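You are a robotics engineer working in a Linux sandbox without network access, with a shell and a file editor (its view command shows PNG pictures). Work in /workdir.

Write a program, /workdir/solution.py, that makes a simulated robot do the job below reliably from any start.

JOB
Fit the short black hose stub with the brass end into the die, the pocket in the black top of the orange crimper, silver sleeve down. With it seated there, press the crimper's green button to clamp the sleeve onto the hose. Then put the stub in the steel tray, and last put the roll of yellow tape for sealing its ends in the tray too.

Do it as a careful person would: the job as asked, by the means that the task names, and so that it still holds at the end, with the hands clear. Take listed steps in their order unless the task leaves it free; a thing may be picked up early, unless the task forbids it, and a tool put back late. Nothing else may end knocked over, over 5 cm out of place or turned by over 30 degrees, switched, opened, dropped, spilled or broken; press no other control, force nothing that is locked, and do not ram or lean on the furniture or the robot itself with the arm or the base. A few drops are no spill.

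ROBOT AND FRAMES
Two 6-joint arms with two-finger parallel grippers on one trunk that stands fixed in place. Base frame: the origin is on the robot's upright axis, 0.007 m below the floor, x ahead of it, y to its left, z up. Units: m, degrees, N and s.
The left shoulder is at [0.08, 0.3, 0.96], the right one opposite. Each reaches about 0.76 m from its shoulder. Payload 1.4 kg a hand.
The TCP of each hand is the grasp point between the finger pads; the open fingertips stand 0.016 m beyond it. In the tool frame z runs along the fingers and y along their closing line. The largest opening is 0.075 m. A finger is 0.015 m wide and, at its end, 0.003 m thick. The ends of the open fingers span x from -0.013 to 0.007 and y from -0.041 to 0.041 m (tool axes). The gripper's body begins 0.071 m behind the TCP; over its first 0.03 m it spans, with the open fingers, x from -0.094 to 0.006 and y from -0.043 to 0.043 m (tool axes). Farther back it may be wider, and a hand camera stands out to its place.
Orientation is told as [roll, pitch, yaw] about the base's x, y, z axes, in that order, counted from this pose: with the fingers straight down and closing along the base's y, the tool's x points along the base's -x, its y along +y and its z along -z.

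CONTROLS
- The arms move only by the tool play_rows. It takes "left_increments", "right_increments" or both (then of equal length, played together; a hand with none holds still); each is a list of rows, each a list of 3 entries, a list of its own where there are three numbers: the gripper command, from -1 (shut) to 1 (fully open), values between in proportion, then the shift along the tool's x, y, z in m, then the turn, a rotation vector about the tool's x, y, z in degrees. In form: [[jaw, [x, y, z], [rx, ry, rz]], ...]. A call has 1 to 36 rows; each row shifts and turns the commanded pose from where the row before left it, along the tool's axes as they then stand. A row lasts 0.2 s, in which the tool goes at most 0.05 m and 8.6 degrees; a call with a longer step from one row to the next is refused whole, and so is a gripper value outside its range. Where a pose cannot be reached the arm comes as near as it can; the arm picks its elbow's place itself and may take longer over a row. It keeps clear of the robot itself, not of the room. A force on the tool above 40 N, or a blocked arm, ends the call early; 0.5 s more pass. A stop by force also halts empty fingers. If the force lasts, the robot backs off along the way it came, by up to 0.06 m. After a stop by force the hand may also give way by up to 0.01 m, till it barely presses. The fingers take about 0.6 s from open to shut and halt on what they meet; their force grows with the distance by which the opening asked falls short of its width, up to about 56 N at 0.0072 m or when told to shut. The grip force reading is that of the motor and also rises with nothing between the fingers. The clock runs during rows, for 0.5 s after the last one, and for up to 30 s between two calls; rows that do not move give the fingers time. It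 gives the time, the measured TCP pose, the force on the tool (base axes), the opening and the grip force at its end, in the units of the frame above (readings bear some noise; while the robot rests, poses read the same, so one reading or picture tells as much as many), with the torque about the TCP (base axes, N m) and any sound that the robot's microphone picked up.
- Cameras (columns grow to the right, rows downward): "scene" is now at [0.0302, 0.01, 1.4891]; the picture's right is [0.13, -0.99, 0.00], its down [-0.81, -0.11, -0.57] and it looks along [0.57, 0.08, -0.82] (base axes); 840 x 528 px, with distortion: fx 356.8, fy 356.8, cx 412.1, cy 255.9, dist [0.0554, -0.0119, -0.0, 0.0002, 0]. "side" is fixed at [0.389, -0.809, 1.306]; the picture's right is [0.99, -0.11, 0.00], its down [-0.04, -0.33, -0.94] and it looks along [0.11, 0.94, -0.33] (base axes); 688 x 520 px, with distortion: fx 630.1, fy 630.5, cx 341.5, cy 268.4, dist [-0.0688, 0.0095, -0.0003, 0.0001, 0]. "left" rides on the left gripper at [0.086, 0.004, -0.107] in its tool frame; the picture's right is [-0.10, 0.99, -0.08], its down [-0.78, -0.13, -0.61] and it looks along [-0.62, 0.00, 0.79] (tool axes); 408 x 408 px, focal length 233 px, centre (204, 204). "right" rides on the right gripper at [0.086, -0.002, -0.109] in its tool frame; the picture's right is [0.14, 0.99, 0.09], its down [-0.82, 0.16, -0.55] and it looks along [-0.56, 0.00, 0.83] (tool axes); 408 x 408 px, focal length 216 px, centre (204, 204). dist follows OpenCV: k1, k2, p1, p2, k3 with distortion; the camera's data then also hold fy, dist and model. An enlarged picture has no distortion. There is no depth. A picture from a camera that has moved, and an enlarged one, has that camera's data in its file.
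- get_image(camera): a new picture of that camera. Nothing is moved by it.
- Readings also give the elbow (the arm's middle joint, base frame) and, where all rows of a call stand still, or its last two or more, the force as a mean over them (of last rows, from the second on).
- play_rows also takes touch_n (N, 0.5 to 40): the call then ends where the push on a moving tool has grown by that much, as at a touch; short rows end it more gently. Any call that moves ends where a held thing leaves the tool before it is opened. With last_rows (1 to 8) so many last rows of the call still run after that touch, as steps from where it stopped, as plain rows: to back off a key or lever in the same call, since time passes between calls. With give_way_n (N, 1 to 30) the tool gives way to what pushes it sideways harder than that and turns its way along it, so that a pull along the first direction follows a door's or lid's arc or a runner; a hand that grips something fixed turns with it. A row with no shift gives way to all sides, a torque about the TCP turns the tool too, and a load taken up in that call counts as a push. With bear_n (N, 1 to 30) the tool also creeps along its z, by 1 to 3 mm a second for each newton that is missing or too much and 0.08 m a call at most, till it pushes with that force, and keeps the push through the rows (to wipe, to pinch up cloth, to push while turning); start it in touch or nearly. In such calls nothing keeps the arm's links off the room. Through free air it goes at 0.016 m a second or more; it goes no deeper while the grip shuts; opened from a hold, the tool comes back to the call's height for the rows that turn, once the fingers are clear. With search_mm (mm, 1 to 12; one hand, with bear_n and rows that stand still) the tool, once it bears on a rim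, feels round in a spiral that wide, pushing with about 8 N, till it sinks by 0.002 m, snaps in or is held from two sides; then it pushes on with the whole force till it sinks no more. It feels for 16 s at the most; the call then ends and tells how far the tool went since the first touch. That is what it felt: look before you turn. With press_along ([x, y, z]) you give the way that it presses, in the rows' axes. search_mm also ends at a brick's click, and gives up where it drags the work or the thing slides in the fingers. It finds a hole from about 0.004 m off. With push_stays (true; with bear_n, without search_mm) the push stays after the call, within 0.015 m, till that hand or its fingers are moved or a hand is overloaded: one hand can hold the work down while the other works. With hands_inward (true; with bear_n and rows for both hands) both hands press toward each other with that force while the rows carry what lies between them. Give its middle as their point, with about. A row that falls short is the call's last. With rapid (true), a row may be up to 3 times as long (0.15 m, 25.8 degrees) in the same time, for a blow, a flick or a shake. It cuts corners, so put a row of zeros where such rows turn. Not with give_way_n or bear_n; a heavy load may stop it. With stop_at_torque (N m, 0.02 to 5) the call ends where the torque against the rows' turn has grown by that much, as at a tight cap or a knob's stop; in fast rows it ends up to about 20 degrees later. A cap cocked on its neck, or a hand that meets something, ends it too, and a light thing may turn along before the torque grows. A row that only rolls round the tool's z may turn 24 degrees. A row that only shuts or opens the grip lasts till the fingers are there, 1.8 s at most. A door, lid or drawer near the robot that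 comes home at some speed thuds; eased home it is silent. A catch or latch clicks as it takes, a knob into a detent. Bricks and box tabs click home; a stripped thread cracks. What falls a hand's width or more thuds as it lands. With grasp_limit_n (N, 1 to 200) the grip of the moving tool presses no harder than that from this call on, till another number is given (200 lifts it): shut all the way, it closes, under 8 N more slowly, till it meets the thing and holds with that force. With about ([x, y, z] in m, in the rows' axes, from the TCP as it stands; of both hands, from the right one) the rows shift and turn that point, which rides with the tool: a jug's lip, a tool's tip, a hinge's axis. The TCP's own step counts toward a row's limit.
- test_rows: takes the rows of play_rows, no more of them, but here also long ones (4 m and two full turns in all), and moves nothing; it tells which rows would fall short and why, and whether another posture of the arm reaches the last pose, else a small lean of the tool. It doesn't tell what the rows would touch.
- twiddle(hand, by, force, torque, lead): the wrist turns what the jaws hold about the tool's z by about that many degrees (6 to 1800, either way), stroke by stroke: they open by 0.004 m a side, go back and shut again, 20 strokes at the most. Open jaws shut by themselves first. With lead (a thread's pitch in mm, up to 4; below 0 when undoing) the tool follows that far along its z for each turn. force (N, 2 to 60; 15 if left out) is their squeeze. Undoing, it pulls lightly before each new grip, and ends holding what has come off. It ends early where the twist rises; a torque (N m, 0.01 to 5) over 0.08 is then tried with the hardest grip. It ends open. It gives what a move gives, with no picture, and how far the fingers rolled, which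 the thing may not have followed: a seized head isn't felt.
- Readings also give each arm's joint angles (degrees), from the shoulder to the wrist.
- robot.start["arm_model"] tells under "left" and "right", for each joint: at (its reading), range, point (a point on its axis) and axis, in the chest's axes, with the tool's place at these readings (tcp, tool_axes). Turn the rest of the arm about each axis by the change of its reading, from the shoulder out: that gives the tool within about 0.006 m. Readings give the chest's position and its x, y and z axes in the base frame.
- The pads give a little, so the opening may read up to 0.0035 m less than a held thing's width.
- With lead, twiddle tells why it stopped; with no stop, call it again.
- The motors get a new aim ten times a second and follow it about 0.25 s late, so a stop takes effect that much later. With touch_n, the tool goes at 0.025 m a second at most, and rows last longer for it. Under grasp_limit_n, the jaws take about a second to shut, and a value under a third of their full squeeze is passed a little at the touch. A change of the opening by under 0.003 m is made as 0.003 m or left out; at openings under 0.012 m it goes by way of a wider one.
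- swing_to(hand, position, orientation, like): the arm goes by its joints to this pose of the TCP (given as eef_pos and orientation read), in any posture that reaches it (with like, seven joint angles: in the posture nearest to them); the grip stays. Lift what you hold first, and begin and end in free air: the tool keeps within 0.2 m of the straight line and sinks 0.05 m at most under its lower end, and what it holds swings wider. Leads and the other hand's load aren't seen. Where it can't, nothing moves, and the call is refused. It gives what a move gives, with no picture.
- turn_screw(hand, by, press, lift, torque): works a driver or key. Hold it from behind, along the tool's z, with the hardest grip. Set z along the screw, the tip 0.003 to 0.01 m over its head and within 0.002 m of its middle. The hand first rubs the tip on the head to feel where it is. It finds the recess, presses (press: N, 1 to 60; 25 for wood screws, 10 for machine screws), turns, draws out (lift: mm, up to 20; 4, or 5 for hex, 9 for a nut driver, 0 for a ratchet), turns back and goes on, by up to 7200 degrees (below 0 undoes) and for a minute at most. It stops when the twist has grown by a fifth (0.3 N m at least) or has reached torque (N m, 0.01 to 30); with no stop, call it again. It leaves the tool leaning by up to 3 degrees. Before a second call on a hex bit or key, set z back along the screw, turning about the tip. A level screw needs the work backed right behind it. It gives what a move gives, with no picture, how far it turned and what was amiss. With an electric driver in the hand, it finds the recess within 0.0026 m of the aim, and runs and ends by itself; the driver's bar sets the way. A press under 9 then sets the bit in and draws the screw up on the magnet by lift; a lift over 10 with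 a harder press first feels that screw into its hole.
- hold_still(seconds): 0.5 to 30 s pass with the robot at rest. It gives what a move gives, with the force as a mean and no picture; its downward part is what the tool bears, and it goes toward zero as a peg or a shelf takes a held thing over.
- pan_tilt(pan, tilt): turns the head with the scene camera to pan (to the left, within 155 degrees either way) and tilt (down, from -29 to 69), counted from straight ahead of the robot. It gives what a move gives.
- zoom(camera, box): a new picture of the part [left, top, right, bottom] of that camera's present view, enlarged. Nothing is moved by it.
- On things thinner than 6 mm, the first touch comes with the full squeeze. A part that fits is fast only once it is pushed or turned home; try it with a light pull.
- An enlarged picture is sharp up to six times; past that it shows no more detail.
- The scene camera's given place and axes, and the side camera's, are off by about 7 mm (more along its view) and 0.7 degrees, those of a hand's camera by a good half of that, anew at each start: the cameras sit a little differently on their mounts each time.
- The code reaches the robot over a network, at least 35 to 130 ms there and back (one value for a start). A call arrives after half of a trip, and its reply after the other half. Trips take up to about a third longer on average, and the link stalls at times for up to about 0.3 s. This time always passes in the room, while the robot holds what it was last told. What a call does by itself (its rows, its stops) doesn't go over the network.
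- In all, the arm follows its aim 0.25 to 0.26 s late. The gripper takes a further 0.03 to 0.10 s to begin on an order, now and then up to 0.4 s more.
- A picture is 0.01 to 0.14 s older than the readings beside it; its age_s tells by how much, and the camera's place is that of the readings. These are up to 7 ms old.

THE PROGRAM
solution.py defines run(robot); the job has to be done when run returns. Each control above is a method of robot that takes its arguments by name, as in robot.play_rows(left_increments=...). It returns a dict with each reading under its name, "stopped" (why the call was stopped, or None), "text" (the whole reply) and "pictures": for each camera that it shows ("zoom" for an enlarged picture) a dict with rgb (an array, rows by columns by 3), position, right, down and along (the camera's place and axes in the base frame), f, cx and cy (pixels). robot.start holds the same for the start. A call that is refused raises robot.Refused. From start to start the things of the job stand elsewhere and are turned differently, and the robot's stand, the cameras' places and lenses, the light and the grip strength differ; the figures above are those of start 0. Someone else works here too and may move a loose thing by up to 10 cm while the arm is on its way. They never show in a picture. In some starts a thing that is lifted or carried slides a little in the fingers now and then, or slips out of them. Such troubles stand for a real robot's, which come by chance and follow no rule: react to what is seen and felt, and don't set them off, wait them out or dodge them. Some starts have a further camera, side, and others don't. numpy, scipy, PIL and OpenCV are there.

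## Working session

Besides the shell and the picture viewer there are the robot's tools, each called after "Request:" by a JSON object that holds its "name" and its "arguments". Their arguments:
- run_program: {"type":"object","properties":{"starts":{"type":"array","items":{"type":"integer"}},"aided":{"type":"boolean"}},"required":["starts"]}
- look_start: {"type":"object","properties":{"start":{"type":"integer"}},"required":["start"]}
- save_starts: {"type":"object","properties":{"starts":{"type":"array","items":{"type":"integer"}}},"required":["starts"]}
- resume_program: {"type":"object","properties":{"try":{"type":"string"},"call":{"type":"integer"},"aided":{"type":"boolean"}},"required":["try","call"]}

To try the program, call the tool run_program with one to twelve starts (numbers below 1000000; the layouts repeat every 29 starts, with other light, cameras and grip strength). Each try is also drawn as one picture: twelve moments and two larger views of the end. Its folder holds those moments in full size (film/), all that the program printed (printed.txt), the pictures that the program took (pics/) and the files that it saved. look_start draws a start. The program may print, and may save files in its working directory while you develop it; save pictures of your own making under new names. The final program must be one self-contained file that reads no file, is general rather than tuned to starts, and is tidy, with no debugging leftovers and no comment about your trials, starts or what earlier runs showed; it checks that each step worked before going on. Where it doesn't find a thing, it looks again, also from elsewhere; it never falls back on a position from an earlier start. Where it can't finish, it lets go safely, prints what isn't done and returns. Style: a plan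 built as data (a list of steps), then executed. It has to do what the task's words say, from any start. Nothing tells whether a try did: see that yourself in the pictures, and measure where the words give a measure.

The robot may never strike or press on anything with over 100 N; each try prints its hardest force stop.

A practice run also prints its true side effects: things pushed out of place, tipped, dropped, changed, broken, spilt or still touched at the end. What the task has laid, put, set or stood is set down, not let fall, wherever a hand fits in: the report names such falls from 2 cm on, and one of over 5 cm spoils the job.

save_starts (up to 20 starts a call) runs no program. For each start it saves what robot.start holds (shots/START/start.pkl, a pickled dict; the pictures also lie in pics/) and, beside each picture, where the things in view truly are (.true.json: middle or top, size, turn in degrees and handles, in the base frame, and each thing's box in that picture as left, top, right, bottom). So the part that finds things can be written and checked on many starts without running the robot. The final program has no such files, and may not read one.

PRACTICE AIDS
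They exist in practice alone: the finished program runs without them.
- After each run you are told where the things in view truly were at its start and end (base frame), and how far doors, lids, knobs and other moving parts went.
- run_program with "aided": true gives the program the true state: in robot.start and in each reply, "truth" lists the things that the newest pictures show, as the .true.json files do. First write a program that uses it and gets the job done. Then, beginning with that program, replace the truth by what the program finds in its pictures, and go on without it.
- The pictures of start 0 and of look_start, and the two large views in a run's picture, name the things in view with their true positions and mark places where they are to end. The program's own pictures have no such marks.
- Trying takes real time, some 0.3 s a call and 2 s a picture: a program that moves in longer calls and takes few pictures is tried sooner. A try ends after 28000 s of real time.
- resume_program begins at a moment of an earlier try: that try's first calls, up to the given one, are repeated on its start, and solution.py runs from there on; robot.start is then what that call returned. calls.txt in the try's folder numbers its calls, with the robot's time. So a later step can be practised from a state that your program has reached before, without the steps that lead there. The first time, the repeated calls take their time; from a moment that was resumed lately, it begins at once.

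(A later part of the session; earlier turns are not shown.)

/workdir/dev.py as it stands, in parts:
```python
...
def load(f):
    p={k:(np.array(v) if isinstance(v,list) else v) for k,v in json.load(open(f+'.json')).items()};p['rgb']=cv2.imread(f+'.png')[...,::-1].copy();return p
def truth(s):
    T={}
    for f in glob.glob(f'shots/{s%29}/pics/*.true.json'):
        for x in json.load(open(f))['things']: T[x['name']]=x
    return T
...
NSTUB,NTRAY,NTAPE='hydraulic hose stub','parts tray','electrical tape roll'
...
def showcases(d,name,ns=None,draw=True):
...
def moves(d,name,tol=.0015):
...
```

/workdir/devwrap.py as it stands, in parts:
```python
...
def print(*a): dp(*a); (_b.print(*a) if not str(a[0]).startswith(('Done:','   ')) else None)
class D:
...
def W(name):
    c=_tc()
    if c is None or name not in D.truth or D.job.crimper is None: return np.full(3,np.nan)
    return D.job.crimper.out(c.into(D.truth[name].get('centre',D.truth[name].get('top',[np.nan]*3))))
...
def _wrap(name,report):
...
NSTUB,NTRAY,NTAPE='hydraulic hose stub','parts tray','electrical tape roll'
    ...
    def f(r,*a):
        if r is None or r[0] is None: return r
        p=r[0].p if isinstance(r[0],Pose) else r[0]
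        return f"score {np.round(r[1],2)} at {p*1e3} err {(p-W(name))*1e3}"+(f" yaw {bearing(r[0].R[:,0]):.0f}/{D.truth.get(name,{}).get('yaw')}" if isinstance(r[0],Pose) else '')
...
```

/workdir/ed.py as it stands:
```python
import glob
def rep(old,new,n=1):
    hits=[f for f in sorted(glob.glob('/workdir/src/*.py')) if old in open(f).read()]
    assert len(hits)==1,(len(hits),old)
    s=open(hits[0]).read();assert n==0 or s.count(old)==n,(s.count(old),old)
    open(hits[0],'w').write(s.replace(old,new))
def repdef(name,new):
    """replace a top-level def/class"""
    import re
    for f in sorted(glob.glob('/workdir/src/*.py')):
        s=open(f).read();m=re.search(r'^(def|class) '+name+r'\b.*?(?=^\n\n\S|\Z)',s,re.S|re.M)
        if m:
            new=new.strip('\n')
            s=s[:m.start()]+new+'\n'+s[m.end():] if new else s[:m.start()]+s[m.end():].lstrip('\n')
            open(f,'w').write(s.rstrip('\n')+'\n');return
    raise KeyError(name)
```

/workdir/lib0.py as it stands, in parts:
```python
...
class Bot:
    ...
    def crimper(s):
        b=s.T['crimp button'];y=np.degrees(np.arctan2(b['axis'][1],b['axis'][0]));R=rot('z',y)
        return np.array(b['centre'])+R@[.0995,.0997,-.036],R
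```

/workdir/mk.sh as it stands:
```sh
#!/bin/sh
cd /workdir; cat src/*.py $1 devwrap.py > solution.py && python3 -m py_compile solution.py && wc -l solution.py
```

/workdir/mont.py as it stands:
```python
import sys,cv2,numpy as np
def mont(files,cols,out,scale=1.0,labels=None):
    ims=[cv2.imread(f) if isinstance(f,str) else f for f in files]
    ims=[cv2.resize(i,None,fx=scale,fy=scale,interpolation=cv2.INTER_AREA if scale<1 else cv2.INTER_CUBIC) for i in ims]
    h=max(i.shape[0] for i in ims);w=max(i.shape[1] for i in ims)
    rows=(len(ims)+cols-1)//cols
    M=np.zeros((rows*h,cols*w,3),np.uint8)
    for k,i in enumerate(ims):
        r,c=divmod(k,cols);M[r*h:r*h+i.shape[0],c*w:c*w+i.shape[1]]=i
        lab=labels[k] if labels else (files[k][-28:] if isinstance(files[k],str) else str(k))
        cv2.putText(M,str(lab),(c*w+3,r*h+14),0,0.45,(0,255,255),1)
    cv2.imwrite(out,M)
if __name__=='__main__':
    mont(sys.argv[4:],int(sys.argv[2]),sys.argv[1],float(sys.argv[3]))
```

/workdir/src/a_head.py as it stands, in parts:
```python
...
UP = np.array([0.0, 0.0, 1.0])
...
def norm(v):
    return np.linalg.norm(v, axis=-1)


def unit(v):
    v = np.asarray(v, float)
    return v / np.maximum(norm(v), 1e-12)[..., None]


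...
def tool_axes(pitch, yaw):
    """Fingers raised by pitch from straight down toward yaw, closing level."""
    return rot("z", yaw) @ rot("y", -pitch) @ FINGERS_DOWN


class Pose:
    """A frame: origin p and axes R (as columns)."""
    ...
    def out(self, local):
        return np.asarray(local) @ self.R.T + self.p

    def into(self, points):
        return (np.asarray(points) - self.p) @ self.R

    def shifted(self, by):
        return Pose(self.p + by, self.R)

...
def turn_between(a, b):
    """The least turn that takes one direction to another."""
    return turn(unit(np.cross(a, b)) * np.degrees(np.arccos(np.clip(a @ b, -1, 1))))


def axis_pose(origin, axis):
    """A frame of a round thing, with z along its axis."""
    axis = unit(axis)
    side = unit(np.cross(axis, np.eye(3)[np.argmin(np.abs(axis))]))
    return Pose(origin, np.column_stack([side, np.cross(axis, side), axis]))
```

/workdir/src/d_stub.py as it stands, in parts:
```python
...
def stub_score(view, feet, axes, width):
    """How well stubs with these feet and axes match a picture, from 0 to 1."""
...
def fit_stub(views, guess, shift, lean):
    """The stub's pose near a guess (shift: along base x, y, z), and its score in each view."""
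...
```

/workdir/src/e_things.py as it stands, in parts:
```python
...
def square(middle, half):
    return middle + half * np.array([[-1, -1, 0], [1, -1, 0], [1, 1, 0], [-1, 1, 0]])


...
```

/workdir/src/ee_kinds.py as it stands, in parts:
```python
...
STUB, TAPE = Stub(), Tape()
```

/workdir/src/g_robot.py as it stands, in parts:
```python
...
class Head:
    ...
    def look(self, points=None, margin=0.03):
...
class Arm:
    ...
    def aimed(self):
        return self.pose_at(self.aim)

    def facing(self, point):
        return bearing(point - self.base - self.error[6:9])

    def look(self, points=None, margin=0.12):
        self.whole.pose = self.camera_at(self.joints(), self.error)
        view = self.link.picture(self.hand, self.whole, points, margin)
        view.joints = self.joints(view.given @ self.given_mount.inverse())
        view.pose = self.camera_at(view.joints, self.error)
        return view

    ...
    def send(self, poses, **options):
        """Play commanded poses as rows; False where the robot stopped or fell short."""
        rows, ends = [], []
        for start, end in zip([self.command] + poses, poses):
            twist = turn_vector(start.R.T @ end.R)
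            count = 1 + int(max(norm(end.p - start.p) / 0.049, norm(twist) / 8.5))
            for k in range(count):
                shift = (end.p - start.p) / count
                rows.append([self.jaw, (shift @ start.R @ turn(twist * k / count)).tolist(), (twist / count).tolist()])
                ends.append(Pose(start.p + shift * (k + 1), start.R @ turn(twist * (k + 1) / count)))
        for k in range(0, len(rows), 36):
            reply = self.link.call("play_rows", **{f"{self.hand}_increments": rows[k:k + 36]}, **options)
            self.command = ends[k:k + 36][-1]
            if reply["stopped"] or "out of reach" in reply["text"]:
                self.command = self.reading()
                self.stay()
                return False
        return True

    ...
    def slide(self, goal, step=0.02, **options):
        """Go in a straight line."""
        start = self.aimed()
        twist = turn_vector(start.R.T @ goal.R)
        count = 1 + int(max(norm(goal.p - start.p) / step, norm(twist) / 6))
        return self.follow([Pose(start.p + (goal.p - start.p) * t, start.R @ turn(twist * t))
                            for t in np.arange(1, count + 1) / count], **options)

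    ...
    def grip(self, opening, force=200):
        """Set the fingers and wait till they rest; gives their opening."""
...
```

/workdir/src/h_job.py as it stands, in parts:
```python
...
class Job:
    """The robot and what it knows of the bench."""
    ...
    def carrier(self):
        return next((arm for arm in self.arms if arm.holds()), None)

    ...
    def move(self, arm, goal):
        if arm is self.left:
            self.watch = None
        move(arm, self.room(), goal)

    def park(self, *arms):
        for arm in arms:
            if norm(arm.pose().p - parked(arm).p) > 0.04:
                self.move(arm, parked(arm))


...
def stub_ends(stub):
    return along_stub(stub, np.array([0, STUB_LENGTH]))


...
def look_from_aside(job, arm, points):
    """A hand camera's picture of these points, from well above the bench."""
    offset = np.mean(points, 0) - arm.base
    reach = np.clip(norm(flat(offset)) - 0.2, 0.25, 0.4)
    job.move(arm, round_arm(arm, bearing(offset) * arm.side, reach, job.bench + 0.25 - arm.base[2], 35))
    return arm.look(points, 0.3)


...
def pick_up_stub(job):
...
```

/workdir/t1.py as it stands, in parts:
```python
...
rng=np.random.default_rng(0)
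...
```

```bash
cd /workdir && grep -h find_drill runs/021*/dev.txt | cut -c1-120; grep -c find_tray runs/021*/dev.txt; cat > t.py <<'E'
from ed import *
rep('''            self.command = ends[k:k + 36][-1]
''','''            self.command = ends[k:k + 36][-1]
            if "left the tool" in (reply["stopped"] or ""):
                self.load = None
''')
E
python3 t.py
cat > e9.py <<'E'

def snap(*a): return 0
def true_stub(job):
    job.head.look()
    c=W(NSTUB);t=np.radians(D.truth[NSTUB]['tilt'])
    if c[2]<job.bench-.05: raise SystemError('fell off')
    v=job.head.look(square(c,.09),0.05)
    h=np.radians(np.arange(0,360,2.));ax=np.c_[np.sin(t)*np.cos(h),np.sin(t)*np.sin(h),np.cos(t)+0*h]
    D.depth=1
    sc=stub_score(v,c-ax*.075,ax,.005);R=[]
    for _ in range(3):
        b=sc.argmax();R.append(fit_stub([v],axis_pose(c-ax[b]*.075,ax[b]),[.003,.003,.001],2.));sc[ax@ax[b]>np.cos(t*.3)]=0
    D.depth=0
    return max(R,key=lambda r:r[1][0])[0],v
def area(job): return job.head.look(job.crimper.out([[x,y,0] for x in(-.32,.12) for y in(-.3,.5)]),0.0)
def run(robot):
    _wrap('snap',lambda *a:'')
    job=Job(robot);rng=np.random.default_rng(int(abs(robot.start['left_eef_pos'][0])*1e4))
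    for f in(check_hand_cameras,find_crimper,calibrate_arms,survey_bench): f(job)
    snap('before',[job.head.look(),area(job)])
    STUB.match=.3
    arm=job.right;H=job.crimper.into(job.holder.p)
    for stage in 'AAEAEAEABCBE':
        for k in range(3):
            try: pick_up_stub(job);break
            except Trouble as e:
                print('   Could not',e)
                if job.carrier(): job.carrier().load=None;job.right.grip(.05);job.left.grip(.05)
                job.park(*job.arms);job.lying[STUB]=true_stub(job)[0]
        else: return
        print('   STAGE',stage)
        foot={'A':H+[0,0,.065],'E':np.r_[rng.uniform(-.2,-.14),rng.uniform(-.1,.25),.07],'B':H*rng.uniform(.3,.8)+[0,0,.13],'C':np.r_[0,0,.12]}[stage]+np.r_[rng.normal(0,.009,2),0]
        foot=job.crimper.out(foot);axes=tool_axes(75,arm.facing(foot))
        axes=turn_between(axes@arm.load.R[:,2],unit([rng.uniform(0,.15),rng.normal(0,.1),1]))@axes
        job.move(arm,Pose(foot-axes@arm.load.p,axes))
        arm.load=None;arm.grip(.04);arm.slide(arm.aimed().shifted(UP*.03));job.park(*job.arms)
        s,v=true_stub(job);V=[job.head.look(),area(job),v]
        for a in job.arms: V.append(look_from_aside(job,a,stub_ends(s)));job.park(a)
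        snap('drop',V,s);job.lying[STUB]=s
        print('   LIES',job.crimper.into(stub_ends(s)).ravel()*1e3)
E
./mk.sh e9.py
```

```text
   [23] find_drill_press 0.0s (array([-195.2,  584.8,    0. ]), array([197. , 823.7, 150. ]))
   [23] find_drill_press 0.1s (array([-192.3,  587.3,    0. ]), array([  9.6, 820.4, 150. ]))
   [25] find_drill_press 0.0s (array([-195.8,  584.1,    0. ]), array([193.3, 824.1, 150. ]))
   [25] find_drill_press 0.0s (array([-194.6,  584.9,    0. ]), array([193.7, 822.3, 150. ]))
   [25] find_drill_press 0.0s (array([-193.6,  582.6,    0. ]), array([194.6, 822.8, 150. ]))
   [27] find_drill_press 0.0s (array([-193.4,  581.2,    0. ]), array([275. , 873.7, 150. ]))
   [27] find_drill_press 0.0s (array([-194.2,  580.5,    0. ]), array([274.7, 858. , 150. ]))
   [23] find_drill_press 0.0s (array([-193.9,  585.7,    0. ]), array([191.8, 822.8, 150. ]))
   [23] find_drill_press 0.1s (array([-194.3,  582.9,    0. ]), array([196. , 824.6, 150. ]))
   [27] find_drill_press 0.1s (array([-191.6,  586.5,    0. ]), array([191. , 821.1, 150. ]))
   [23] find_drill_press 0.1s (array([-193.9,  583.9,    0. ]), array([195.8, 825.5, 150. ]))
   [23] find_drill_press 0.1s (array([-193.2,  584. ,    0. ]), array([193.3, 826.1, 150. ]))
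runs/021_start0/dev.txt:4
runs/021_start1/dev.txt:5
runs/021_start10/dev.txt:1
runs/021_start14/dev.txt:4
runs/021_start15/dev.txt:7
runs/021_start16/dev.txt:4
runs/021_start17/dev.txt:4
runs/021_start3/dev.txt:4
runs/021_start5/dev.txt:5
runs/021_start7/dev.txt:6
runs/021_start8/dev.txt:5
runs/021_start9/dev.txt:4
2049 solution.py
```

Request:
{"name": "run_program", "arguments": {"starts": [29,31,33,36,39,42,44,47], "aided": true}}

```text
start 29: the program crashed; ended at 246 s after 145 calls; force stops 0; side effects: none; picture: runs/022_start29/film.png
truly, at the start (base frame, m): hydraulic hose stub middle [0.474, -0.128, 0.968], turned -103.0 degrees; crimp button middle [0.6, -0.296, 0.923], slid to -0.0 (shut 0.0, open 0.004); parts tray middle [0.499, 0.127, 0.904], turned -7.0 degrees; electrical tape roll middle [0.514, 0.281, 0.896], turned 26.0 degrees; rusty brake rotor middle [0.496, -0.617, 0.905], turned 88.0 degrees; wheel spacer middle [0.766, 0.205, 0.895], turned 37.0 degrees; crimper jaw middle [0.704, -0.24, 0.966], slid to 0.0 (shut 0.0, open 0.018)
truly, at the end (base frame, m): hydraulic hose stub middle [0.495, -0.107, 0.243], turned 163.0 degrees; crimp button middle [0.6, -0.296, 0.923], slid to -0.0 (shut 0.0, open 0.004); parts tray middle [0.499, 0.127, 0.904], turned -7.0 degrees; electrical tape roll middle [0.514, 0.281, 0.896], turned 26.0 degrees; rusty brake rotor middle [0.496, -0.617, 0.905], turned 88.0 degrees
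truly, parts that move: crimp button slides from 0 (shut) to 4 (open) mm: -0 at the start, -0 to -0 on the way, -0 at the end; crimper jaw slides from 0 (shut) to 18 (open) mm: 0 at the start, 0 to 0 on the way, 0 at the end; drill chuck turns from 0 (shut) to 360 (open) degrees: 0 at the start, 0 to 0 on the way, 0 at the end; drill press switch turns from 0 (shut) to 90 (open) degrees: 0 at the start, 0 to 0 on the way, 0 at the end; drill quill slides from 0 (shut) to 85 (open) mm: -0 at the start, -0 to -0 on the way, -0 at the end
calls 145 time 246.1
Traceback (most recent call last):
  File "solution.py", line 2046, in run
    try: _run(robot)
         ~~~~^^^^^^^
  File "solution.py", line 1935, in run
    s,v=true_stub(job);V=[job.head.look(),area(job),v]
        ~~~~~~~~~^^^^^
  File "solution.py", line 1904, in true_stub
    if c[2]<job.bench-.05: raise SystemError('fell off')
                           ^^^^^^^^^^^^^^^^^^^^^^^^^^^^^
SystemError: fell off

start 31: the program crashed; ended at 273 s after 159 calls; force stops 0; side effects: hose stub was dropped, not set down; hydraulic hose stub was let fall 8 cm into its place; picture: runs/022_start31/film.png
truly, at the start (base frame, m): hydraulic hose stub middle [0.58, -0.174, 0.959], turned -86.0 degrees; crimp button middle [0.736, -0.315, 0.914], slid to -0.0 (shut 0.0, open 0.004); parts tray middle [0.579, 0.058, 0.895], turned -151.0 degrees; electrical tape roll middle [0.54, 0.239, 0.887], turned 54.0 degrees; wheel spacer middle [0.751, 0.287, 0.886], turned 134.0 degrees; crimper jaw middle [0.828, -0.239, 0.957], slid to 0.0 (shut 0.0, open 0.018); drill chuck middle [0.686, 0.485, 1.169], turned to 0.0 degrees (shut 0.0, open 360.0)
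truly, at the end (base frame, m): hydraulic hose stub middle [0.641, -0.278, 0.889], turned -17.0 degrees; crimp button middle [0.736, -0.315, 0.914], slid to -0.0 (shut 0.0, open 0.004); parts tray middle [0.579, 0.058, 0.895], turned -151.0 degrees; electrical tape roll middle [0.54, 0.239, 0.887], turned 54.0 degrees; crimper jaw middle [0.828, -0.239, 0.957], slid to 0.0 (shut 0.0, open 0.018); drill press switch middle [0.624, 0.478, 1.348], turned to -0.0 degrees (shut 0.0, open 90.0); drill chuck middle [0.686, 0.485, 1.169], turned to 0.0 degrees (shut 0.0, open 360.0); rusty brake rotor middle [0.774, -0.683, 0.896], turned 63.0 degrees
truly, parts that move: crimp button slides from 0 (shut) to 4 (open) mm: -0 at the start, -0 to -0 on the way, -0 at the end; crimper jaw slides from 0 (shut) to 18 (open) mm: 0 at the start, 0 to 0 on the way, 0 at the end; drill chuck turns from 0 (shut) to 360 (open) degrees: 0 at the start, 0 to 0 on the way, 0 at the end; drill press switch turns from 0 (shut) to 90 (open) degrees: -0 at the start, -0 to -0 on the way, -0 at the end; drill quill slides from 0 (shut) to 85 (open) mm: -0 at the start, -0 to -0 on the way, -0 at the end; drill feed lever turns from 0 (shut) to 85 (open) degrees: -0 at the start, -0 to -0 on the way, -0 at the end
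calls 159 time 273.3
Traceback (most recent call last):
  File "solution.py", line 2046, in run
    try: _run(robot)
         ~~~~^^^^^^^
  File "solution.py", line 1933, in run
    job.move(arm,Pose(foot-axes@arm.load.p,axes))
    ~~~~~~~~^^^^^^^^^^^^^^^^^^^^^^^^^^^^^^^^^^^^^
  File "solution.py", line 1188, in move
    move(arm, self.room(), goal)
    ~~~~^^^^^^^^^^^^^^^^^^^^^^^^
  File "solution.py", line 1119, in move
    arm.travel(*best[1:])
    ~~~~~~~~~~^^^^^^^^^^^
  File "solution.py", line 982, in travel
    raise Trouble(f"the {self.hand} arm was stopped on its way")
<run_path>.Trouble: the right arm was stopped on its way

start 33: the program crashed; ended at 702 s after 429 calls; force stops 0; side effects: hose stub on the floor; hose stub was dropped, not set down; picture: runs/022_start33/film.png
truly, at the start (base frame, m): hydraulic hose stub middle [0.46, -0.037, 0.951], turned -84.0 degrees; crimp button middle [0.59, -0.2, 0.906], slid to -0.0 (shut 0.0, open 0.004); parts tray middle [0.491, 0.147, 0.888], turned 92.0 degrees; electrical tape roll middle [0.514, 0.402, 0.88], turned 76.0 degrees; rusty brake rotor middle [0.514, -0.592, 0.888], turned 120.0 degrees; wheel spacer middle [0.704, 0.419, 0.878], turned 117.0 degrees; crimper jaw middle [0.692, -0.139, 0.949], slid to 0.0 (shut 0.0, open 0.018)
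truly, at the end (base frame, m): hydraulic hose stub middle [0.096, -0.37, 0.002], turned -80.0 degrees; crimp button middle [0.59, -0.2, 0.906], slid to -0.0 (shut 0.0, open 0.004); parts tray middle [0.493, 0.143, 0.888], turned 93.0 degrees; electrical tape roll middle [0.514, 0.402, 0.88], turned 76.0 degrees; rusty brake rotor middle [0.514, -0.592, 0.888], turned 120.0 degrees; drill press switch middle [0.602, 0.6, 1.34], turned to 0.0 degrees (shut 0.0, open 90.0); drill chuck middle [0.665, 0.597, 1.162], turned to 0.0 degrees (shut 0.0, open 360.0)
truly, parts that move: crimp button slides from 0 (shut) to 4 (open) mm: -0 at the start, -0 to -0 on the way, -0 at the end; crimper jaw slides from 0 (shut) to 18 (open) mm: 0 at the start, 0 to 0 on the way, 0 at the end; drill press switch turns from 0 (shut) to 90 (open) degrees: 0 at the start, 0 to 0 on the way, 0 at the end; drill chuck turns from 0 (shut) to 360 (open) degrees: 0 at the start, 0 to 0 on the way, 0 at the end; drill quill slides from 0 (shut) to 85 (open) mm: -0 at the start, -0 to -0 on the way, -0 at the end; drill feed lever turns from 0 (shut) to 85 (open) degrees: -0 at the start, -0 to -0 on the way, -0 at the end
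calls 429 time 701.5
Traceback (most recent call last):
  File "solution.py", line 1923, in run
    try: pick_up_stub(job);break
         ~~~~~~~~~~~~^^^^^
  File "solution.py", line 1630, in pick_up_stub
    raise Trouble("no grasp suits the die")
<run_path>.Trouble: no grasp suits the die

During handling of the above exception, another exception occurred:

Traceback (most recent call last):
  File "solution.py", line 2046, in run
    try: _run(robot)
         ~~~~^^^^^^^
  File "solution.py", line 1927, in run
    job.park(*job.arms);job.lying[STUB]=true_stub(job)[0]
                                        ~~~~~~~~~^^^^^
  File "solution.py", line 1904, in true_stub
    if c[2]<job.bench-.05: raise SystemError('fell off')
                           ^^^^^^^^^^^^^^^^^^^^^^^^^^^^^
SystemError: fell off

start 36: the program crashed; ended at 200 s after 137 calls; force stops 0; side effects: hose stub on the floor; picture: runs/022_start36/film.png
truly, at the start (base frame, m): hydraulic hose stub middle [0.437, -0.139, 0.967], turned -103.0 degrees; crimper die top [0.668, -0.226, 0.946], turned -97.0 degrees; crimp button middle [0.557, -0.313, 0.922], slid to -0.0 (shut 0.0, open 0.004); parts tray middle [0.457, 0.066, 0.904], turned 67.0 degrees; electrical tape roll middle [0.512, 0.28, 0.896], turned 134.0 degrees; crimper jaw middle [0.664, -0.26, 0.965], slid to 0.0 (shut 0.0, open 0.018); rusty brake rotor middle [0.458, -0.63, 0.904], turned 43.0 degrees; wheel spacer middle [0.726, 0.204, 0.894], turned 122.0 degrees
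truly, at the end (base frame, m): hydraulic hose stub middle [-0.436, -0.864, 0.018], turned 126.0 degrees; crimper die top [0.668, -0.226, 0.946], turned -97.0 degrees; crimp button middle [0.557, -0.313, 0.922], slid to -0.0 (shut 0.0, open 0.004); parts tray middle [0.457, 0.066, 0.904], turned 67.0 degrees; electrical tape roll middle [0.512, 0.28, 0.896], turned 134.0 degrees; rusty brake rotor middle [0.458, -0.63, 0.904], turned 43.0 degrees
truly, parts that move: crimp button slides from 0 (shut) to 4 (open) mm: -0 at the start, -0 to -0 on the way, -0 at the end; crimper jaw slides from 0 (shut) to 18 (open) mm: 0 at the start, 0 to 0 on the way, 0 at the end; drill chuck turns from 0 (shut) to 360 (open) degrees: 0 at the start, 0 to 0 on the way, 0 at the end; drill press switch turns from 0 (shut) to 90 (open) degrees: -0 at the start, -0 to -0 on the way, -0 at the end; drill quill slides from 0 (shut) to 85 (open) mm: -0 at the start, -0 to -0 on the way, -0 at the end; drill feed lever turns from 0 (shut) to 85 (open) degrees: -0 at the start, -0 to -0 on the way, -0 at the end
calls 137 time 199.5
Traceback (most recent call last):
  File "solution.py", line 2046, in run
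    try: _run(robot)
         ~~~~^^^^^^^
  File "solution.py", line 1935, in run
    s,v=true_stub(job);V=[job.head.look(),area(job),v]
        ~~~~~~~~~^^^^^
  File "solution.py", line 1904, in true_stub
    if c[2]<job.bench-.05: raise SystemError('fell off')
                           ^^^^^^^^^^^^^^^^^^^^^^^^^^^^^
SystemError: fell off

start 39: the program crashed; ended at 589 s after 312 calls; force stops 0; side effects: parts tray tipped; parts tray on the floor; parts tray was pushed out of place; hose stub was dropped, not set down; parts tray was dropped, not set down; picture: runs/022_start39/film.png
truly, at the start (base frame, m): hydraulic hose stub middle [0.549, -0.117, 0.969], turned -84.0 degrees; crimp button middle [0.672, -0.28, 0.924], slid to -0.0 (shut 0.0, open 0.004); parts tray middle [0.56, 0.088, 0.905], turned -82.0 degrees; electrical tape roll middle [0.672, 0.335, 0.897], turned 131.0 degrees; crimper jaw middle [0.777, -0.225, 0.967], slid to 0.0 (shut 0.0, open 0.018); rusty brake rotor middle [0.629, -0.659, 0.906], turned 33.0 degrees
truly, at the end (base frame, m): hydraulic hose stub middle [0.095, 0.233, 0.084], turned -173.0 degrees; crimp button middle [0.672, -0.28, 0.924], slid to -0.0 (shut 0.0, open 0.004); parts tray middle [0.16, 0.248, 0.044], turned -30.0 degrees; electrical tape roll middle [0.672, 0.335, 0.897], turned 131.0 degrees
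truly, parts that move: crimp button slides from 0 (shut) to 4 (open) mm: -0 at the start, -0 to -0 on the way, -0 at the end; crimper jaw slides from 0 (shut) to 18 (open) mm: 0 at the start, 0 to 0 on the way, 0 at the end
calls 312 time 588.5
Traceback (most recent call last):
  File "solution.py", line 1923, in run
    try: pick_up_stub(job);break
         ~~~~~~~~~~~~^^^^^
  File "solution.py", line 1627, in pick_up_stub
    take_with_either_hand(job, STUB, plan_stub_grasp)
    ~~~~~~~~~~~~~~~~~~~~~^^^^^^^^^^^^^^^^^^^^^^^^^^^^
  File "solution.py", line 1402, in take_with_either_hand
    take(job, arm, kind, grasps[arm].pose)
    ~~~~^^^^^^^^^^^^^^^^^^^^^^^^^^^^^^^^^^
  File "solution.py", line 1392, in take
    see_load(arm)
    ~~~~~~~~^^^^^
  File "solution.py", line 2025, in see_load
    r=_sl(arm);print(f'   [{D.n}] slid {r*1e3:.1f} mid',arm.load.out(arm.kind.shape).mean(0)*1e3,'axis',arm.load.R[:,2]*100,'open',arm.opening());return r
  File "solution.py", line 1350, in see_load
    check_hold(arm)
    ~~~~~~~~~~^^^^^
  File "solution.py", line 1345, in check_hold
    raise Trouble(f"the {arm.kind.name} slipped out of the fingers")
<run_path>.Trouble: the stub slipped out of the fingers

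During handling of the above exception, another exception occurred:

Traceback (most recent call last):
  File "solution.py", line 2046, in run
    try: _run(robot)
         ~~~~^^^^^^^
  File "solution.py", line 1927, in run
    job.park(*job.arms);job.lying[STUB]=true_stub(job)[0]
                                        ~~~~~~~~~^^^^^
  File "solution.py", line 1904, in true_stub
    if c[2]<job.bench-.05: raise SystemError('fell off')
                           ^^^^^^^^^^^^^^^^^^^^^^^^^^^^^
SystemError: fell off

start 42: the program crashed; ended at 332 s after 196 calls; force stops 0; side effects: hose stub on the floor; hose stub was dropped, not set down; picture: runs/022_start42/film.png
truly, at the start (base frame, m): hydraulic hose stub middle [0.493, -0.034, 0.954], turned -78.0 degrees; crimper die top [0.739, -0.067, 0.933], turned -84.0 degrees; crimp button middle [0.65, -0.177, 0.909], slid to -0.0 (shut 0.0, open 0.004); parts tray middle [0.508, 0.185, 0.891], turned 94.0 degrees; electrical tape roll middle [0.456, 0.39, 0.883], turned 11.0 degrees; rusty brake rotor middle [0.608, -0.546, 0.891], turned 54.0 degrees; wheel spacer middle [0.702, 0.388, 0.881], turned 109.0 degrees; crimper jaw middle [0.742, -0.101, 0.952], slid to 0.0 (shut 0.0, open 0.018)
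truly, at the end (base frame, m): hydraulic hose stub middle [0.319, 0.047, 0.005], turned 150.0 degrees; crimp button middle [0.65, -0.177, 0.909], slid to -0.0 (shut 0.0, open 0.004); parts tray middle [0.488, 0.209, 0.891], turned 94.0 degrees; electrical tape roll middle [0.456, 0.39, 0.883], turned 11.0 degrees; drill chuck middle [0.605, 0.623, 1.165], turned to 0.0 degrees (shut 0.0, open 360.0); drill press switch middle [0.543, 0.616, 1.343], turned to 0.0 degrees (shut 0.0, open 90.0); drill quill middle [0.605, 0.623, 1.288], slid to -0.0 (shut 0.0, open 0.085); rusty brake rotor middle [0.608, -0.546, 0.891], turned 54.0 degrees
truly, parts that move: crimp button slides from 0 (shut) to 4 (open) mm: -0 at the start, -0 to -0 on the way, -0 at the end; crimper jaw slides from 0 (shut) to 18 (open) mm: 0 at the start, 0 to 0 on the way, 0 at the end; drill chuck turns from 0 (shut) to 360 (open) degrees: 0 at the start, 0 to 0 on the way, 0 at the end; drill press switch turns from 0 (shut) to 90 (open) degrees: 0 at the start, 0 to 0 on the way, 0 at the end; drill quill slides from 0 (shut) to 85 (open) mm: -0 at the start, -0 to -0 on the way, -0 at the end; drill feed lever turns from 0 (shut) to 85 (open) degrees: -0 at the start, -0 to -0 on the way, -0 at the end
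calls 196 time 332.0
Traceback (most recent call last):
  File "solution.py", line 2046, in run
    try: _run(robot)
         ~~~~^^^^^^^
  File "solution.py", line 1935, in run
    s,v=true_stub(job);V=[job.head.look(),area(job),v]
        ~~~~~~~~~^^^^^
  File "solution.py", line 1904, in true_stub
    if c[2]<job.bench-.05: raise SystemError('fell off')
                           ^^^^^^^^^^^^^^^^^^^^^^^^^^^^^
SystemError: fell off

start 44: the program crashed; ended at 162 s after 94 calls; force stops 0; side effects: hose stub on the floor; hose stub was dropped, not set down; picture: runs/022_start44/film.png
truly, at the start (base frame, m): hydraulic hose stub middle [0.473, -0.106, 0.959], turned -103.0 degrees; crimp button middle [0.599, -0.271, 0.914], slid to -0.0 (shut 0.0, open 0.004); parts tray middle [0.518, 0.093, 0.895], turned 77.0 degrees; electrical tape roll middle [0.523, 0.336, 0.887], turned 68.0 degrees; wheel spacer middle [0.745, 0.262, 0.886], turned 68.0 degrees; crimper jaw middle [0.703, -0.213, 0.957], slid to 0.0 (shut 0.0, open 0.018)
truly, at the end (base frame, m): hydraulic hose stub middle [0.283, -0.3, 0.009], turned 109.0 degrees; crimp button middle [0.599, -0.271, 0.914], slid to -0.0 (shut 0.0, open 0.004); parts tray middle [0.518, 0.093, 0.895], turned 77.0 degrees; electrical tape roll middle [0.523, 0.336, 0.887], turned 68.0 degrees; rusty brake rotor middle [0.514, -0.7, 0.896], turned 124.0 degrees
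truly, parts that move: crimp button slides from 0 (shut) to 4 (open) mm: -0 at the start, -0 to -0 on the way, -0 at the end; crimper jaw slides from 0 (shut) to 18 (open) mm: 0 at the start, 0 to 0 on the way, 0 at the end; drill press switch turns from 0 (shut) to 90 (open) degrees: 0 at the start, 0 to 0 on the way, 0 at the end; drill chuck turns from 0 (shut) to 360 (open) degrees: 0 at the start, 0 to 0 on the way, 0 at the end; drill quill slides from 0 (shut) to 85 (open) mm: -0 at the start, -0 to -0 on the way, -0 at the end; drill feed lever turns from 0 (shut) to 85 (open) degrees: -0 at the start, -0 to -0 on the way, -0 at the end
calls 94 time 161.8
Traceback (most recent call last):
  File "solution.py", line 1923, in run
    try: pick_up_stub(job);break
         ~~~~~~~~~~~~^^^^^
  File "solution.py", line 1622, in pick_up_stub
    turn_stub_over(job, arm, job.right)
    ~~~~~~~~~~~~~~^^^^^^^^^^^^^^^^^^^^^
  File "solution.py", line 1593, in turn_stub_over
    lay_on_bench(job, arm, lambda stub: np.sqrt(drawback(stub)))
    ~~~~~~~~~~~~^^^^^^^^^^^^^^^^^^^^^^^^^^^^^^^^^^^^^^^^^^^^^^^^
  File "solution.py", line 1522, in lay_on_bench
    set_down(job, arm, place)
    ~~~~~~~~^^^^^^^^^^^^^^^^^
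  File "solution.py", line 1510, in set_down
    raise Trouble(f"the {kind.name} came down on something")
<run_path>.Trouble: the stub came down on something

During handling of the above exception, another exception occurred:

Traceback (most recent call last):
  File "solution.py", line 2046, in run
    try: _run(robot)
         ~~~~^^^^^^^
  File "solution.py", line 1927, in run
    job.park(*job.arms);job.lying[STUB]=true_stub(job)[0]
                                        ~~~~~~~~~^^^^^
  File "solution.py", line 1904, in true_stub
    if c[2]<job.bench-.05: raise SystemError('fell off')
                           ^^^^^^^^^^^^^^^^^^^^^^^^^^^^^
SystemError: fell off

start 47: the program ran to its end; ended at 569 s after 367 calls; force stops 0; side effects: hose stub was dropped, not set down; hydraulic hose stub was let fall 6 cm into its place; picture: runs/022_start47/film.png
truly, at the start (base frame, m): hydraulic hose stub middle [0.441, 0.012, 0.969], turned -84.0 degrees; crimp button middle [0.59, -0.136, 0.924], slid to -0.0 (shut 0.0, open 0.004); parts tray middle [0.422, 0.196, 0.905], turned 85.0 degrees; electrical tape roll middle [0.442, 0.396, 0.897], turned -19.0 degrees; rusty brake rotor middle [0.605, -0.526, 0.906], turned 58.0 degrees; wheel spacer middle [0.624, 0.434, 0.896], turned 113.0 degrees; drill chuck middle [0.578, 0.665, 1.18], turned to 0.0 degrees (shut 0.0, open 360.0)
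truly, at the end (base frame, m): hydraulic hose stub middle [0.404, -0.189, 0.899], turned 4.0 degrees; crimp button middle [0.59, -0.136, 0.924], slid to -0.0 (shut 0.0, open 0.004); parts tray middle [0.422, 0.196, 0.905], turned 85.0 degrees; electrical tape roll middle [0.442, 0.396, 0.897], turned -19.0 degrees; drill chuck middle [0.578, 0.665, 1.18], turned to 0.0 degrees (shut 0.0, open 360.0); drill press switch middle [0.515, 0.661, 1.358], turned to 0.0 degrees (shut 0.0, open 90.0); drill quill middle [0.578, 0.665, 1.303], slid to -0.0 (shut 0.0, open 0.085); rusty brake rotor middle [0.605, -0.526, 0.906], turned 58.0 degrees; wheel spacer middle [0.624, 0.434, 0.896], turned 113.0 degrees
truly, parts that move: crimp button slides from 0 (shut) to 4 (open) mm: -0 at the start, -0 to -0 on the way, -0 at the end; drill chuck turns from 0 (shut) to 360 (open) degrees: 0 at the start, 0 to 0 on the way, 0 at the end; drill press switch turns from 0 (shut) to 90 (open) degrees: 0 at the start, 0 to 0 on the way, 0 at the end; drill quill slides from 0 (shut) to 85 (open) mm: -0 at the start, -0 to -0 on the way, -0 at the end; crimper jaw slides from 0 (shut) to 18 (open) mm: 0 at the start, 0 to 0 on the way, 0 at the end
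calls 367 time 568.3
```

```bash
cd /workdir && cat > s9.py <<'E'
import sys,re,glob,numpy as np
def nums(s): return [float(x) for x in re.findall(r'-?\d+\.?\d*|nan',s)]
for d in sorted(glob.glob(f'runs/{int(sys.argv[1]):03d}_*'),key=lambda d:int(d.split('start')[1].split('_')[0])):
    if sys.argv[2:] and d.split('start')[1] not in sys.argv[2:]: continue
    o=[]
    for l in open(d+'/dev.txt'):
        l=l.strip();x=nums(l)
        if l.startswith('STAGE'): o.append('\n  '+l[6:])
        elif l.startswith('LIES'): o.append('(%.0f,%.0f,%.0f)-(%.0f,%.0f,%.0f)'%tuple(x))
        elif l.startswith('FOUND'): o.append(l)
        elif l.startswith('Could'): o.append('<'+l.split(':')[-1].replace('Could not ','')[:45]+'>')
        elif l.startswith('!!'): o.append('!%d'%x[0]+('left' if 'left the' in l else l.split(':',1)[1][:90]))
        elif 'choose_pose' in l: o.append('-' if 'None' in l else '%s%.0f°c%.1f,l%.1f'%(l.split()[3][0],x[2],x[-1],nums(l.split('leeway')[1])[0]))
        elif ' grip ' in l: o.append('G%.1f@%d'%(x[1]*1e3,x[0])+('(lag%.0f)'%np.linalg.norm(x[2:5]) if np.linalg.norm(x[2:5])>4 else ''));first=True
        elif ' slid ' in l and (first or x[1]>8):
            a=np.array(x[5:8])/100;m=np.array(x[2:5]);t=-m@a;first=False
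            o.append('L%.0f/%.0f/%.0f°%s'%(75+t,(m+a*t)[2],np.degrees(np.arcsin(a[2])),'R' if a[0]>0 else '')+('(s%.0f)'%x[1] if x[1]>8 else ''))
        elif 'let_go' in l: y=nums(l.split('true height')[1]);o.append('let@%d h%.0f'%(x[0],y[0]))
        elif l.startswith('moved'): o.append('m%.0f,%.0f'%(np.hypot(*x[:2]),x[2]))
    print(d.split('start')[1]+':',' '.join(o))
E
python3 s9.py 22
```

```text
29: r72°c0.5,l0.7 G17.8@44 L92/-0/-18° 
  A (-230,19,30)-(-376,32,-4) - l28°c0.1,l0.8 r16°c0.0,l1.4 G16.6@72(lag5) L80/6/1°R r6°c0.5,l1.3 let@84 h15 m2,-1 r11°c0.5,l2.0 G16.6@138 L91/10/-10°(s8) 
  A
31: r77°c1.6,l0.5 G17.1@47 L100/2/-11° 
  A (-200,142,12)-(-100,30,18) r44°c3.0,l0.6 G16.4@82(lag17) L94/8/1°(s10) 
  A (-265,52,55)-(-122,37,11) - l59°c38.7,l-0.4 r35°c3.4,l0.7 G16.4@112 L91/-0/44°(s12) r42°c2.3,l0.7 L76/-3/44°(s16) r43°c2.5,l0.7 let@128 h21 m2,-7 r10°c0.2,l1.6 <the stub is no longer where it was> r9°c1.0,l1.7 G17.1@156(lag4) L97/7/-9° 
  E !159left
33: r73°c0.4,l0.7 G18.3@43 L95/-3/-14° 
  A (-225,90,43)-(-127,203,47) - l17°c1.2,l1.0 r37°c2.6,l0.9 G16.5@71 L82/2/-2°R l39°c1.3,l1.1 let@83 h14 m18,-2 r3°c1.6,l1.4 G16.9@104 L93/8/-1° r3°c0.4,l2.3 r3°c0.3,l2.1 L93/7/-2°(s10) let@119 h15 m5,-1 r6°c0.2,l2.0 G17.3@140 L94/3/-8° r8°c0.4,l1.9 let@152 h15 m3,-3 r9°c0.6,l1.7 G16.9@172(lag5) L95/7/-6° r8°c0.3,l2.0 let@184 h15 m5,-1 r7°c0.1,l1.6 G16.6@206(lag5) L93/3/-9° <no grasp suits the die> r5°c0.3,l2.1 G16.8@224 L96/3/-8° r8°c0.4,l1.9 let@237 h15 m2,-3 - l27°c2.6,l0.9 r29°c2.9,l0.9 G2.7@267(lag12) let@267 h12 m0,0 <the fingers missed the stub> r7°c1.0,l2.0 G16.6@284 L94/8/-6° r7°c0.4,l2.1 r6°c0.4,l2.1 let@301 h12 m1,0 r10°c0.5,l1.6 G16.6@321 L92/3/-8° r9°c0.4,l1.9 let@334 h12 m1,0 r11°c0.5,l1.6 G16.6@354 L94/4/-9° r10°c0.4,l1.8 let@365 h14 m1,-2 r6°c0.3,l1.7 G16.6@386(lag4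) L96/5/-6° r7°c0.4,l1.9 r4°c0.4,l2.0 let@402 h12 m0,0 r10°c0.6,l1.6 G16.6@423 L93/5/-9° <no grasp suits the die>
36: r73°c0.5,l0.7 G18.0@48 L92/-0/-18° 
  A (-248,51,12)-(-205,88,151) r58°c0.0,l2.1 G17.0@75 L94/-1/-10° 
  A (-182,82,13)-(-174,-67,11) r9°c0.9,l0.9 G17.0@103 L96/9/-9° 
  E (-176,91,0)-(-169,93,150) r71°c0.6,l0.7 G17.0@130 L92/-0/-18° 
  A
39: r73°c0.5,l0.7 G16.8@45 L92/2/-17° 
  A (-176,96,11)-(-146,-51,11) r20°c2.3,l0.9 G17.1@74(lag8) L98/10/-5° 
  A (-248,53,11)-(-192,66,150) r58°c0.0,l2.1 G17.1@101 L90/3/-13° 
  E (-205,28,10)-(-74,22,82) r44°c1.6,l0.8 G16.5@129 L86/-1/4° r8°c0.7,l2.0 let@142 h19 m9,-8 r7°c0.3,l1.7 G16.8@162(lag7) L96/8/-7° 
  A (-304,109,13)-(-157,138,10) - l42°c6.8,l0.5 r33°c6.4,l0.3 G22.9@193(lag6) L103/10/36° r36°c1.1,l1.4 L93/10/39°(s11) r39°c1.2,l1.1 r40°c1.2,l1.0 L86/8/45°(s12) let@218 h19 m21,-8 r6°c0.5,l1.7 G16.8@238(lag6) L96/8/-7° 
  E (-175,144,11)-(-75,256,17) - l43°c2.4,l0.6 r56°c23.3,l-0.1 G17.1@276(lag13) L79/7/-4°R(s11) l26°c3.1,l0.6 let@287 h17 m4,-6 - l14°c1.7,l1.2 r21°c2.7,l0.9 G16.8@309 !310left <the stub slipped out of the fingers>
42: r72°c0.6,l0.6 G18.9@44 L94/-0/-17° 
  A (-244,53,6)-(-241,53,156) r74°c0.5,l0.6 G16.8@72 L91/2/-17° 
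  A (-251,54,26)-(-146,64,132) r38°c0.0,l3.8 G16.6@99 L93/0/-9° 
  E (-180,84,0)-(-177,84,150) r72°c0.8,l0.6 G17.0@126 L90/2/-18° 
  A (-228,43,46)-(-98,112,18) - l27°c0.2,l1.0 r39°c3.4,l0.9 G17.0@153(lag4) L81/-3/3°R l28°c3.8,l0.6 let@165 h19 m10,-7 r23°c12.4,l0.7 G22.3@189 L109/5/-22° 
  E !193 None
44: r73°c0.4,l0.7 G18.2@45 L100/-4/-16°(s8) 
  A (-219,-8,18)-(-99,82,17) - l40°c5.1,l0.7 r19°c1.7,l2.0 G16.8@76 L63/-3/30°(s22) r29°c0.7,l1.8 L66/-11/40°(s23) r39°c1.0,l0.9 L51/-8/41°(s16) <the stub came down on something>
47: r73°c0.6,l0.6 G17.2@43 L93/-0/-15° 
  A (-248,49,21)-(-194,117,143) r46°c0.0,l2.9 G16.7@71 L95/2/-13°(s10) 
  A (-249,54,12)-(-190,61,150) r59°c0.0,l2.0 G16.5@98 L93/0/-11° r11°c0.6,l1.8 let@110 h18 m2,-7 r7°c0.5,l1.8 G17.2@130(lag4) L95/7/-9° r10°c0.5,l1.9 let@142 h13 m0,-2 r7°c1.0,l2.0 G16.9@162 L94/9/-7° r8°c0.5,l2.1 let@174 h11 m1,0 r7°c1.0,l1.9 G16.7@195 L95/8/-7° r8°c0.5,l2.1 !199left <the right arm was stopped on its way> r9°c0.9,l1.7 G16.7@213(lag4) !214left <the stub slipped out of the fingers> r7°c1.2,l1.9 G16.7@228 L93/7/-9° r10°c0.5,l1.9 let@241 h13 m1,-2 r7°c0.9,l1.9 G16.7@262 L96/9/-9° r9°c0.5,l2.1 let@274 h14 m0,-3 r7°c0.9,l1.9 G16.5@294 L96/9/-8° r9°c0.5,l2.1 let@307 h12 m0,-1 r7°c0.9,l1.8 G16.7@327 L94/8/-9° r9°c0.5,l2.1 let@340 h13 m1,-2 r7°c1.0,l1.9 G16.5@360 L95/8/-8° <no grasp suits the die>
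```

```bash
cd /workdir && cat fake.py; head -c 900 t6.py; sed -n 1,45p src/f_arm.py
```

```text
exec(open('dev.py').read())
np.set_printoptions(precision=2,suppress=True,linewidth=170)
class FR:
    def __init__(s,st): s.start=st
def fake(s):
    job=Job(FR(pickle.load(open(f'shots/{s}/start.pkl','rb'))));T=truth(s)
    for r in(8,10):
        for d in glob.glob(f'runs/{r:03d}_start{s}'):
            for e in devlog(d)['log'][:30]:
                for t in e[3].get('truth') or []: T.setdefault(t['name'],t)
    job.crimper=true_crimper(s);b=job.bench
    job.tray=Pose([*T[NTRAY]['centre'][:2],b],rot('z',T[NTRAY]['yaw']));job.lying[TAPE]=Pose([*T[NTAPE]['centre'][:2],b],np.eye(3))
    job.holder=Pose([*T[NSTUB]['centre'][:2],b],job.crimper.R);job.drill_press=(np.array([-.19,.585,0]),np.array([.2,.82,.15]));job.T=T
    return job
def hold(arm,pitch=80,level=.103,beyond=0.):
    ax=tool_axes(pitch,0);arm.load=Pose(UP*level-beyond*ax[:,2],ax).inverse();arm.kind=STUB;arm.link.state[arm.hand+'_gripper_width']=.017
exec(open('fake.py').read())
from multiprocessing import Pool
def desc(job,arm,c,room):
    if c.pose is None: return 'None'
    L=c.pose.inverse()@job.lying[STUB];h=L.inverse();a=L.R[:,2];t=-L.p[0]/a[0]
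    return f"p{np.degrees(np.arccos(-h.R[2,2])):.0f} lev{t*1e3:.0f} bey{(L.p+a*t)[2]*1e3:.1f} brass{L.out(UP*BRASS_START)@FINGER_BACK*1e3-18:.0f} lee{room.leeway(hand_shapes(.046),c.pose).min():.2f} q2 {arm.solve(c.pose)[0][2]:.0f} c{c.cost:.1f}"
def f(s):
    job=fake(s);job.lying[STUB]=Pose(job.holder.p+UP*.006,np.eye(3))
    c=plan_die_grasp(job,job.right);L=c.pose.inverse()@job.lying[STUB];P=over_die(job,L,DIE_FLOOR)
    o=f'{s:2} '+desc(job,job.right,c,job.room(STUB))+f' lean{lean_of(P@L):.0f}'
    job.lying[STUB]=Pose(job.crimper.out([0,.006,.06]),np.eye(3))
    for arm in job.arms:
        g=plan_stub_grasp(job,arm);o+=f' | {arm.hand[0]} '+desc(job,arm,g,job.room(STUB))
        if

# ---------------------------------------------------------------- kinematics

UPPER_ARM = 0.264
FOREARM = np.array([0.245, 0.0, 0.060])
SHOULDER_LINK = np.array([0.020, 0.0, 0.0])
WRIST_LINK = np.array([0.074, 0.0, 0.0])
TOOL_LINK = np.array([0.044, 0.0, 0.1663])
JOINT_LOW = np.array([-140, -80, 17, -86, -86, -115])
JOINT_HIGH = np.array([140, 112, 166, 86, 86, 115])
FULL_OPENING = 0.075
FINGERTIP = 0.016
FINGER_BACK = np.array([-0.845, 0.0, 0.535])    # normal of a finger's slanting edge
FINGER_OUTLINE = np.array([
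    [-0.0295, 0.0002, -0.020], [-0.0226, 0.0002, -0.008], [-0.0143, 0.0002, 0.004],
    [-0.0046, 0.0002, 0.014], [0.007, 0.0002, 0.014], [0.007, 0.0026, 0.014],
    [0.007, 0.0058, -0.004], [0.007, 0.0078, -0.014], [0.007, 0.0146, -0.030]])


def forward(q):
    """Tool pose for six joint angles, from the arm's upright axis at shoulder height."""
    R = rot("z", q[0])
    p = R @ SHOULDER_LINK
    for angle, link in ((q[1], UP * UPPER_ARM), (q[2] - 90, FOREARM), (q[3], WRIST_LINK)):
        R = R @ rot("y", angle)
        p = p + R @ link
    R = R @ rot("z", q[4]) @ rot("x", q[5]) @ rot("y", 90)
    return Pose(p + R @ TOOL_LINK, R)


def inverse(pose):
    """Joint angles for a tool pose, and the reach that is left (below 0: too far)."""
    wrist = pose.out(-TOOL_LINK)
    swing = bearing(wrist)
    wrist, fingers = rot("z", -swing) @ wrist, rot("z", -swing) @ pose.R[:, 2]
    dip = np.degrees(np.arctan2(-fingers[2], fingers[0]))
    aside = np.degrees(np.arcsin(np.clip(fingers[1], -1, 1)))
    out, _, up = wrist - rot("y", dip) @ WRIST_LINK - SHOULDER_LINK
    span, lower = np.hypot(out, up), norm(FOREARM)
    bend = np.arccos(np.clip((span ** 2 - UPPER_ARM ** 2 - lower ** 2) / (2 * UPPER_ARM * lower), -1, 0.995))
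    lift = np.degrees(np.arctan2(out, up) - np.arctan2(lower * np.sin(bend), UPPER_ARM + lower * np.cos(bend)))
    elbow = np.degrees(bend + np.arctan2(FOREARM[2], FOREARM[0]))
    rest = (rot("z", swing) @ rot("y", dip) @ rot("z", aside)).T @ pose.R @ rot("y", -90)
    roll = np.degrees(np.arctan2(rest[2, 1], rest[1, 1]))
```

```bash
cd /workdir && cat > t.py <<'E'
exec(open('dev.py').read())
d='runs/022_start39'
moves(d,NTRAY)
A=showcases(d,'find_stub',range(288,312))+showcases(d,'fit_stub',range(283,312))
mont(A[:8],4,'v/a.png',.8)
E
python3 t.py; grep -A14 '\[287\] let' runs/022_start39/dev.txt | cut -c1-150
```

```text
runs/022_start39 190 play_rows ['right'] [2. 2. 0.]
runs/022_start39 192 play_rows ['right'] [3. 0. 0.]
runs/022_start39 194 play_rows ['right'] [-2. -4. 54.]
runs/022_start39 196 play_rows ['right'] [-195. -359.   -7.]
runs/022_start39 197 play_rows ['right'] [ -1.   0. -18.]
runs/022_start39 198 play_rows ['right'] [-3.  4.  3.]
runs/022_start39 200 play_rows ['right'] [  2. -10.  23.]
runs/022_start39 201 play_rows ['right'] [  1.   0. -23.]
runs/022_start39 202 play_rows ['right'] [-1.  2.  2.]
runs/022_start39 205 play_rows ['right'] [ -19. -130.  167.]
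runs/022_start39 207 play_rows ['right'] [  19.  117. -154.]
runs/022_start39 208 play_rows ['right'] [  1.   0. -18.]
runs/022_start39 209 play_rows ['right'] [-3.  3.  0.]
runs/022_start39 210 play_rows ['right'] [-2.  3.  3.]
runs/022_start39 214 play_rows ['right'] [  4.  14. -13.]
runs/022_start39 215 play_rows ['right'] [-3.  1.  2.]
runs/022_start39 216 play_rows ['right'] [  2.   1. -24.]
runs/022_start39 217 play_rows ['right'] [ 2.  2. -7.]
runs/022_start39 220 play_rows ['right'] [  1.   1. -22.]
runs/022_start39 221 play_rows ['right'] [ 32.  -9. -21.]
runs/022_start39 222 play_rows ['right'] [-238.  524. -808.]
runs/022_start39 294 play_rows ['left_'] [-2. -1.  0.]
   [287] let_go lag [-0.  -0.2  9.6] F [3.8, -0.8, 4.5] true height 17.000000000000014 tilt 92
     moved [-4.   1.1 -6. ]
   [292] stub_likenesses 1.1s 4
   [293] fit_stub 0.1s score [0.66] foot [-269.1  239.3   11.6] lean 85.9 (true 91) err [-4.9  1.6  5.9]
   [295] find_stub 0.2s score [0.62, 0.59] foot [-268.5  240.4   11.1] lean 90.2 (true 91) err [-0.1  1.4 -0.2]
   [296] choose_pose 8.3s None cost inf
   [296] choose_pose 3.7s left pitch 14 q [ -29.8   50.1   51.5   64.3    2.1 -106.1] reach 27 leeway [1.2 1.7 2.1] cost 1.7
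   [296] choose_pose 3.8s right pitch 21 q [ 38.   52.   47.8  56.7  -3.6 -43.5] reach 23 leeway [0.9 1.5 1.9] cost 2.7
   [301] fit_stub 0.1s score [0.66] foot [-268.   238.5   13. ] lean 89.6 (true 91) err [ 0.6 -0.7  2.5]
   [304] fit_stub 0.1s score [0.58] foot [-268.2  239.6   16. ] lean 92.1 (true 91) err [1.3 0.3 2.2]
   [309] grip 0.0168 lag [1.3 0.5 2.9]
   !! call 310 play_rows: stopped in row 8 (left hand): the held thing left the tool; the commanded pose is now the measured one 
   ~~ call 310 heard: thud
   Could not the stub slipped out of the fingers
   ~~ call 311 heard: thud
```

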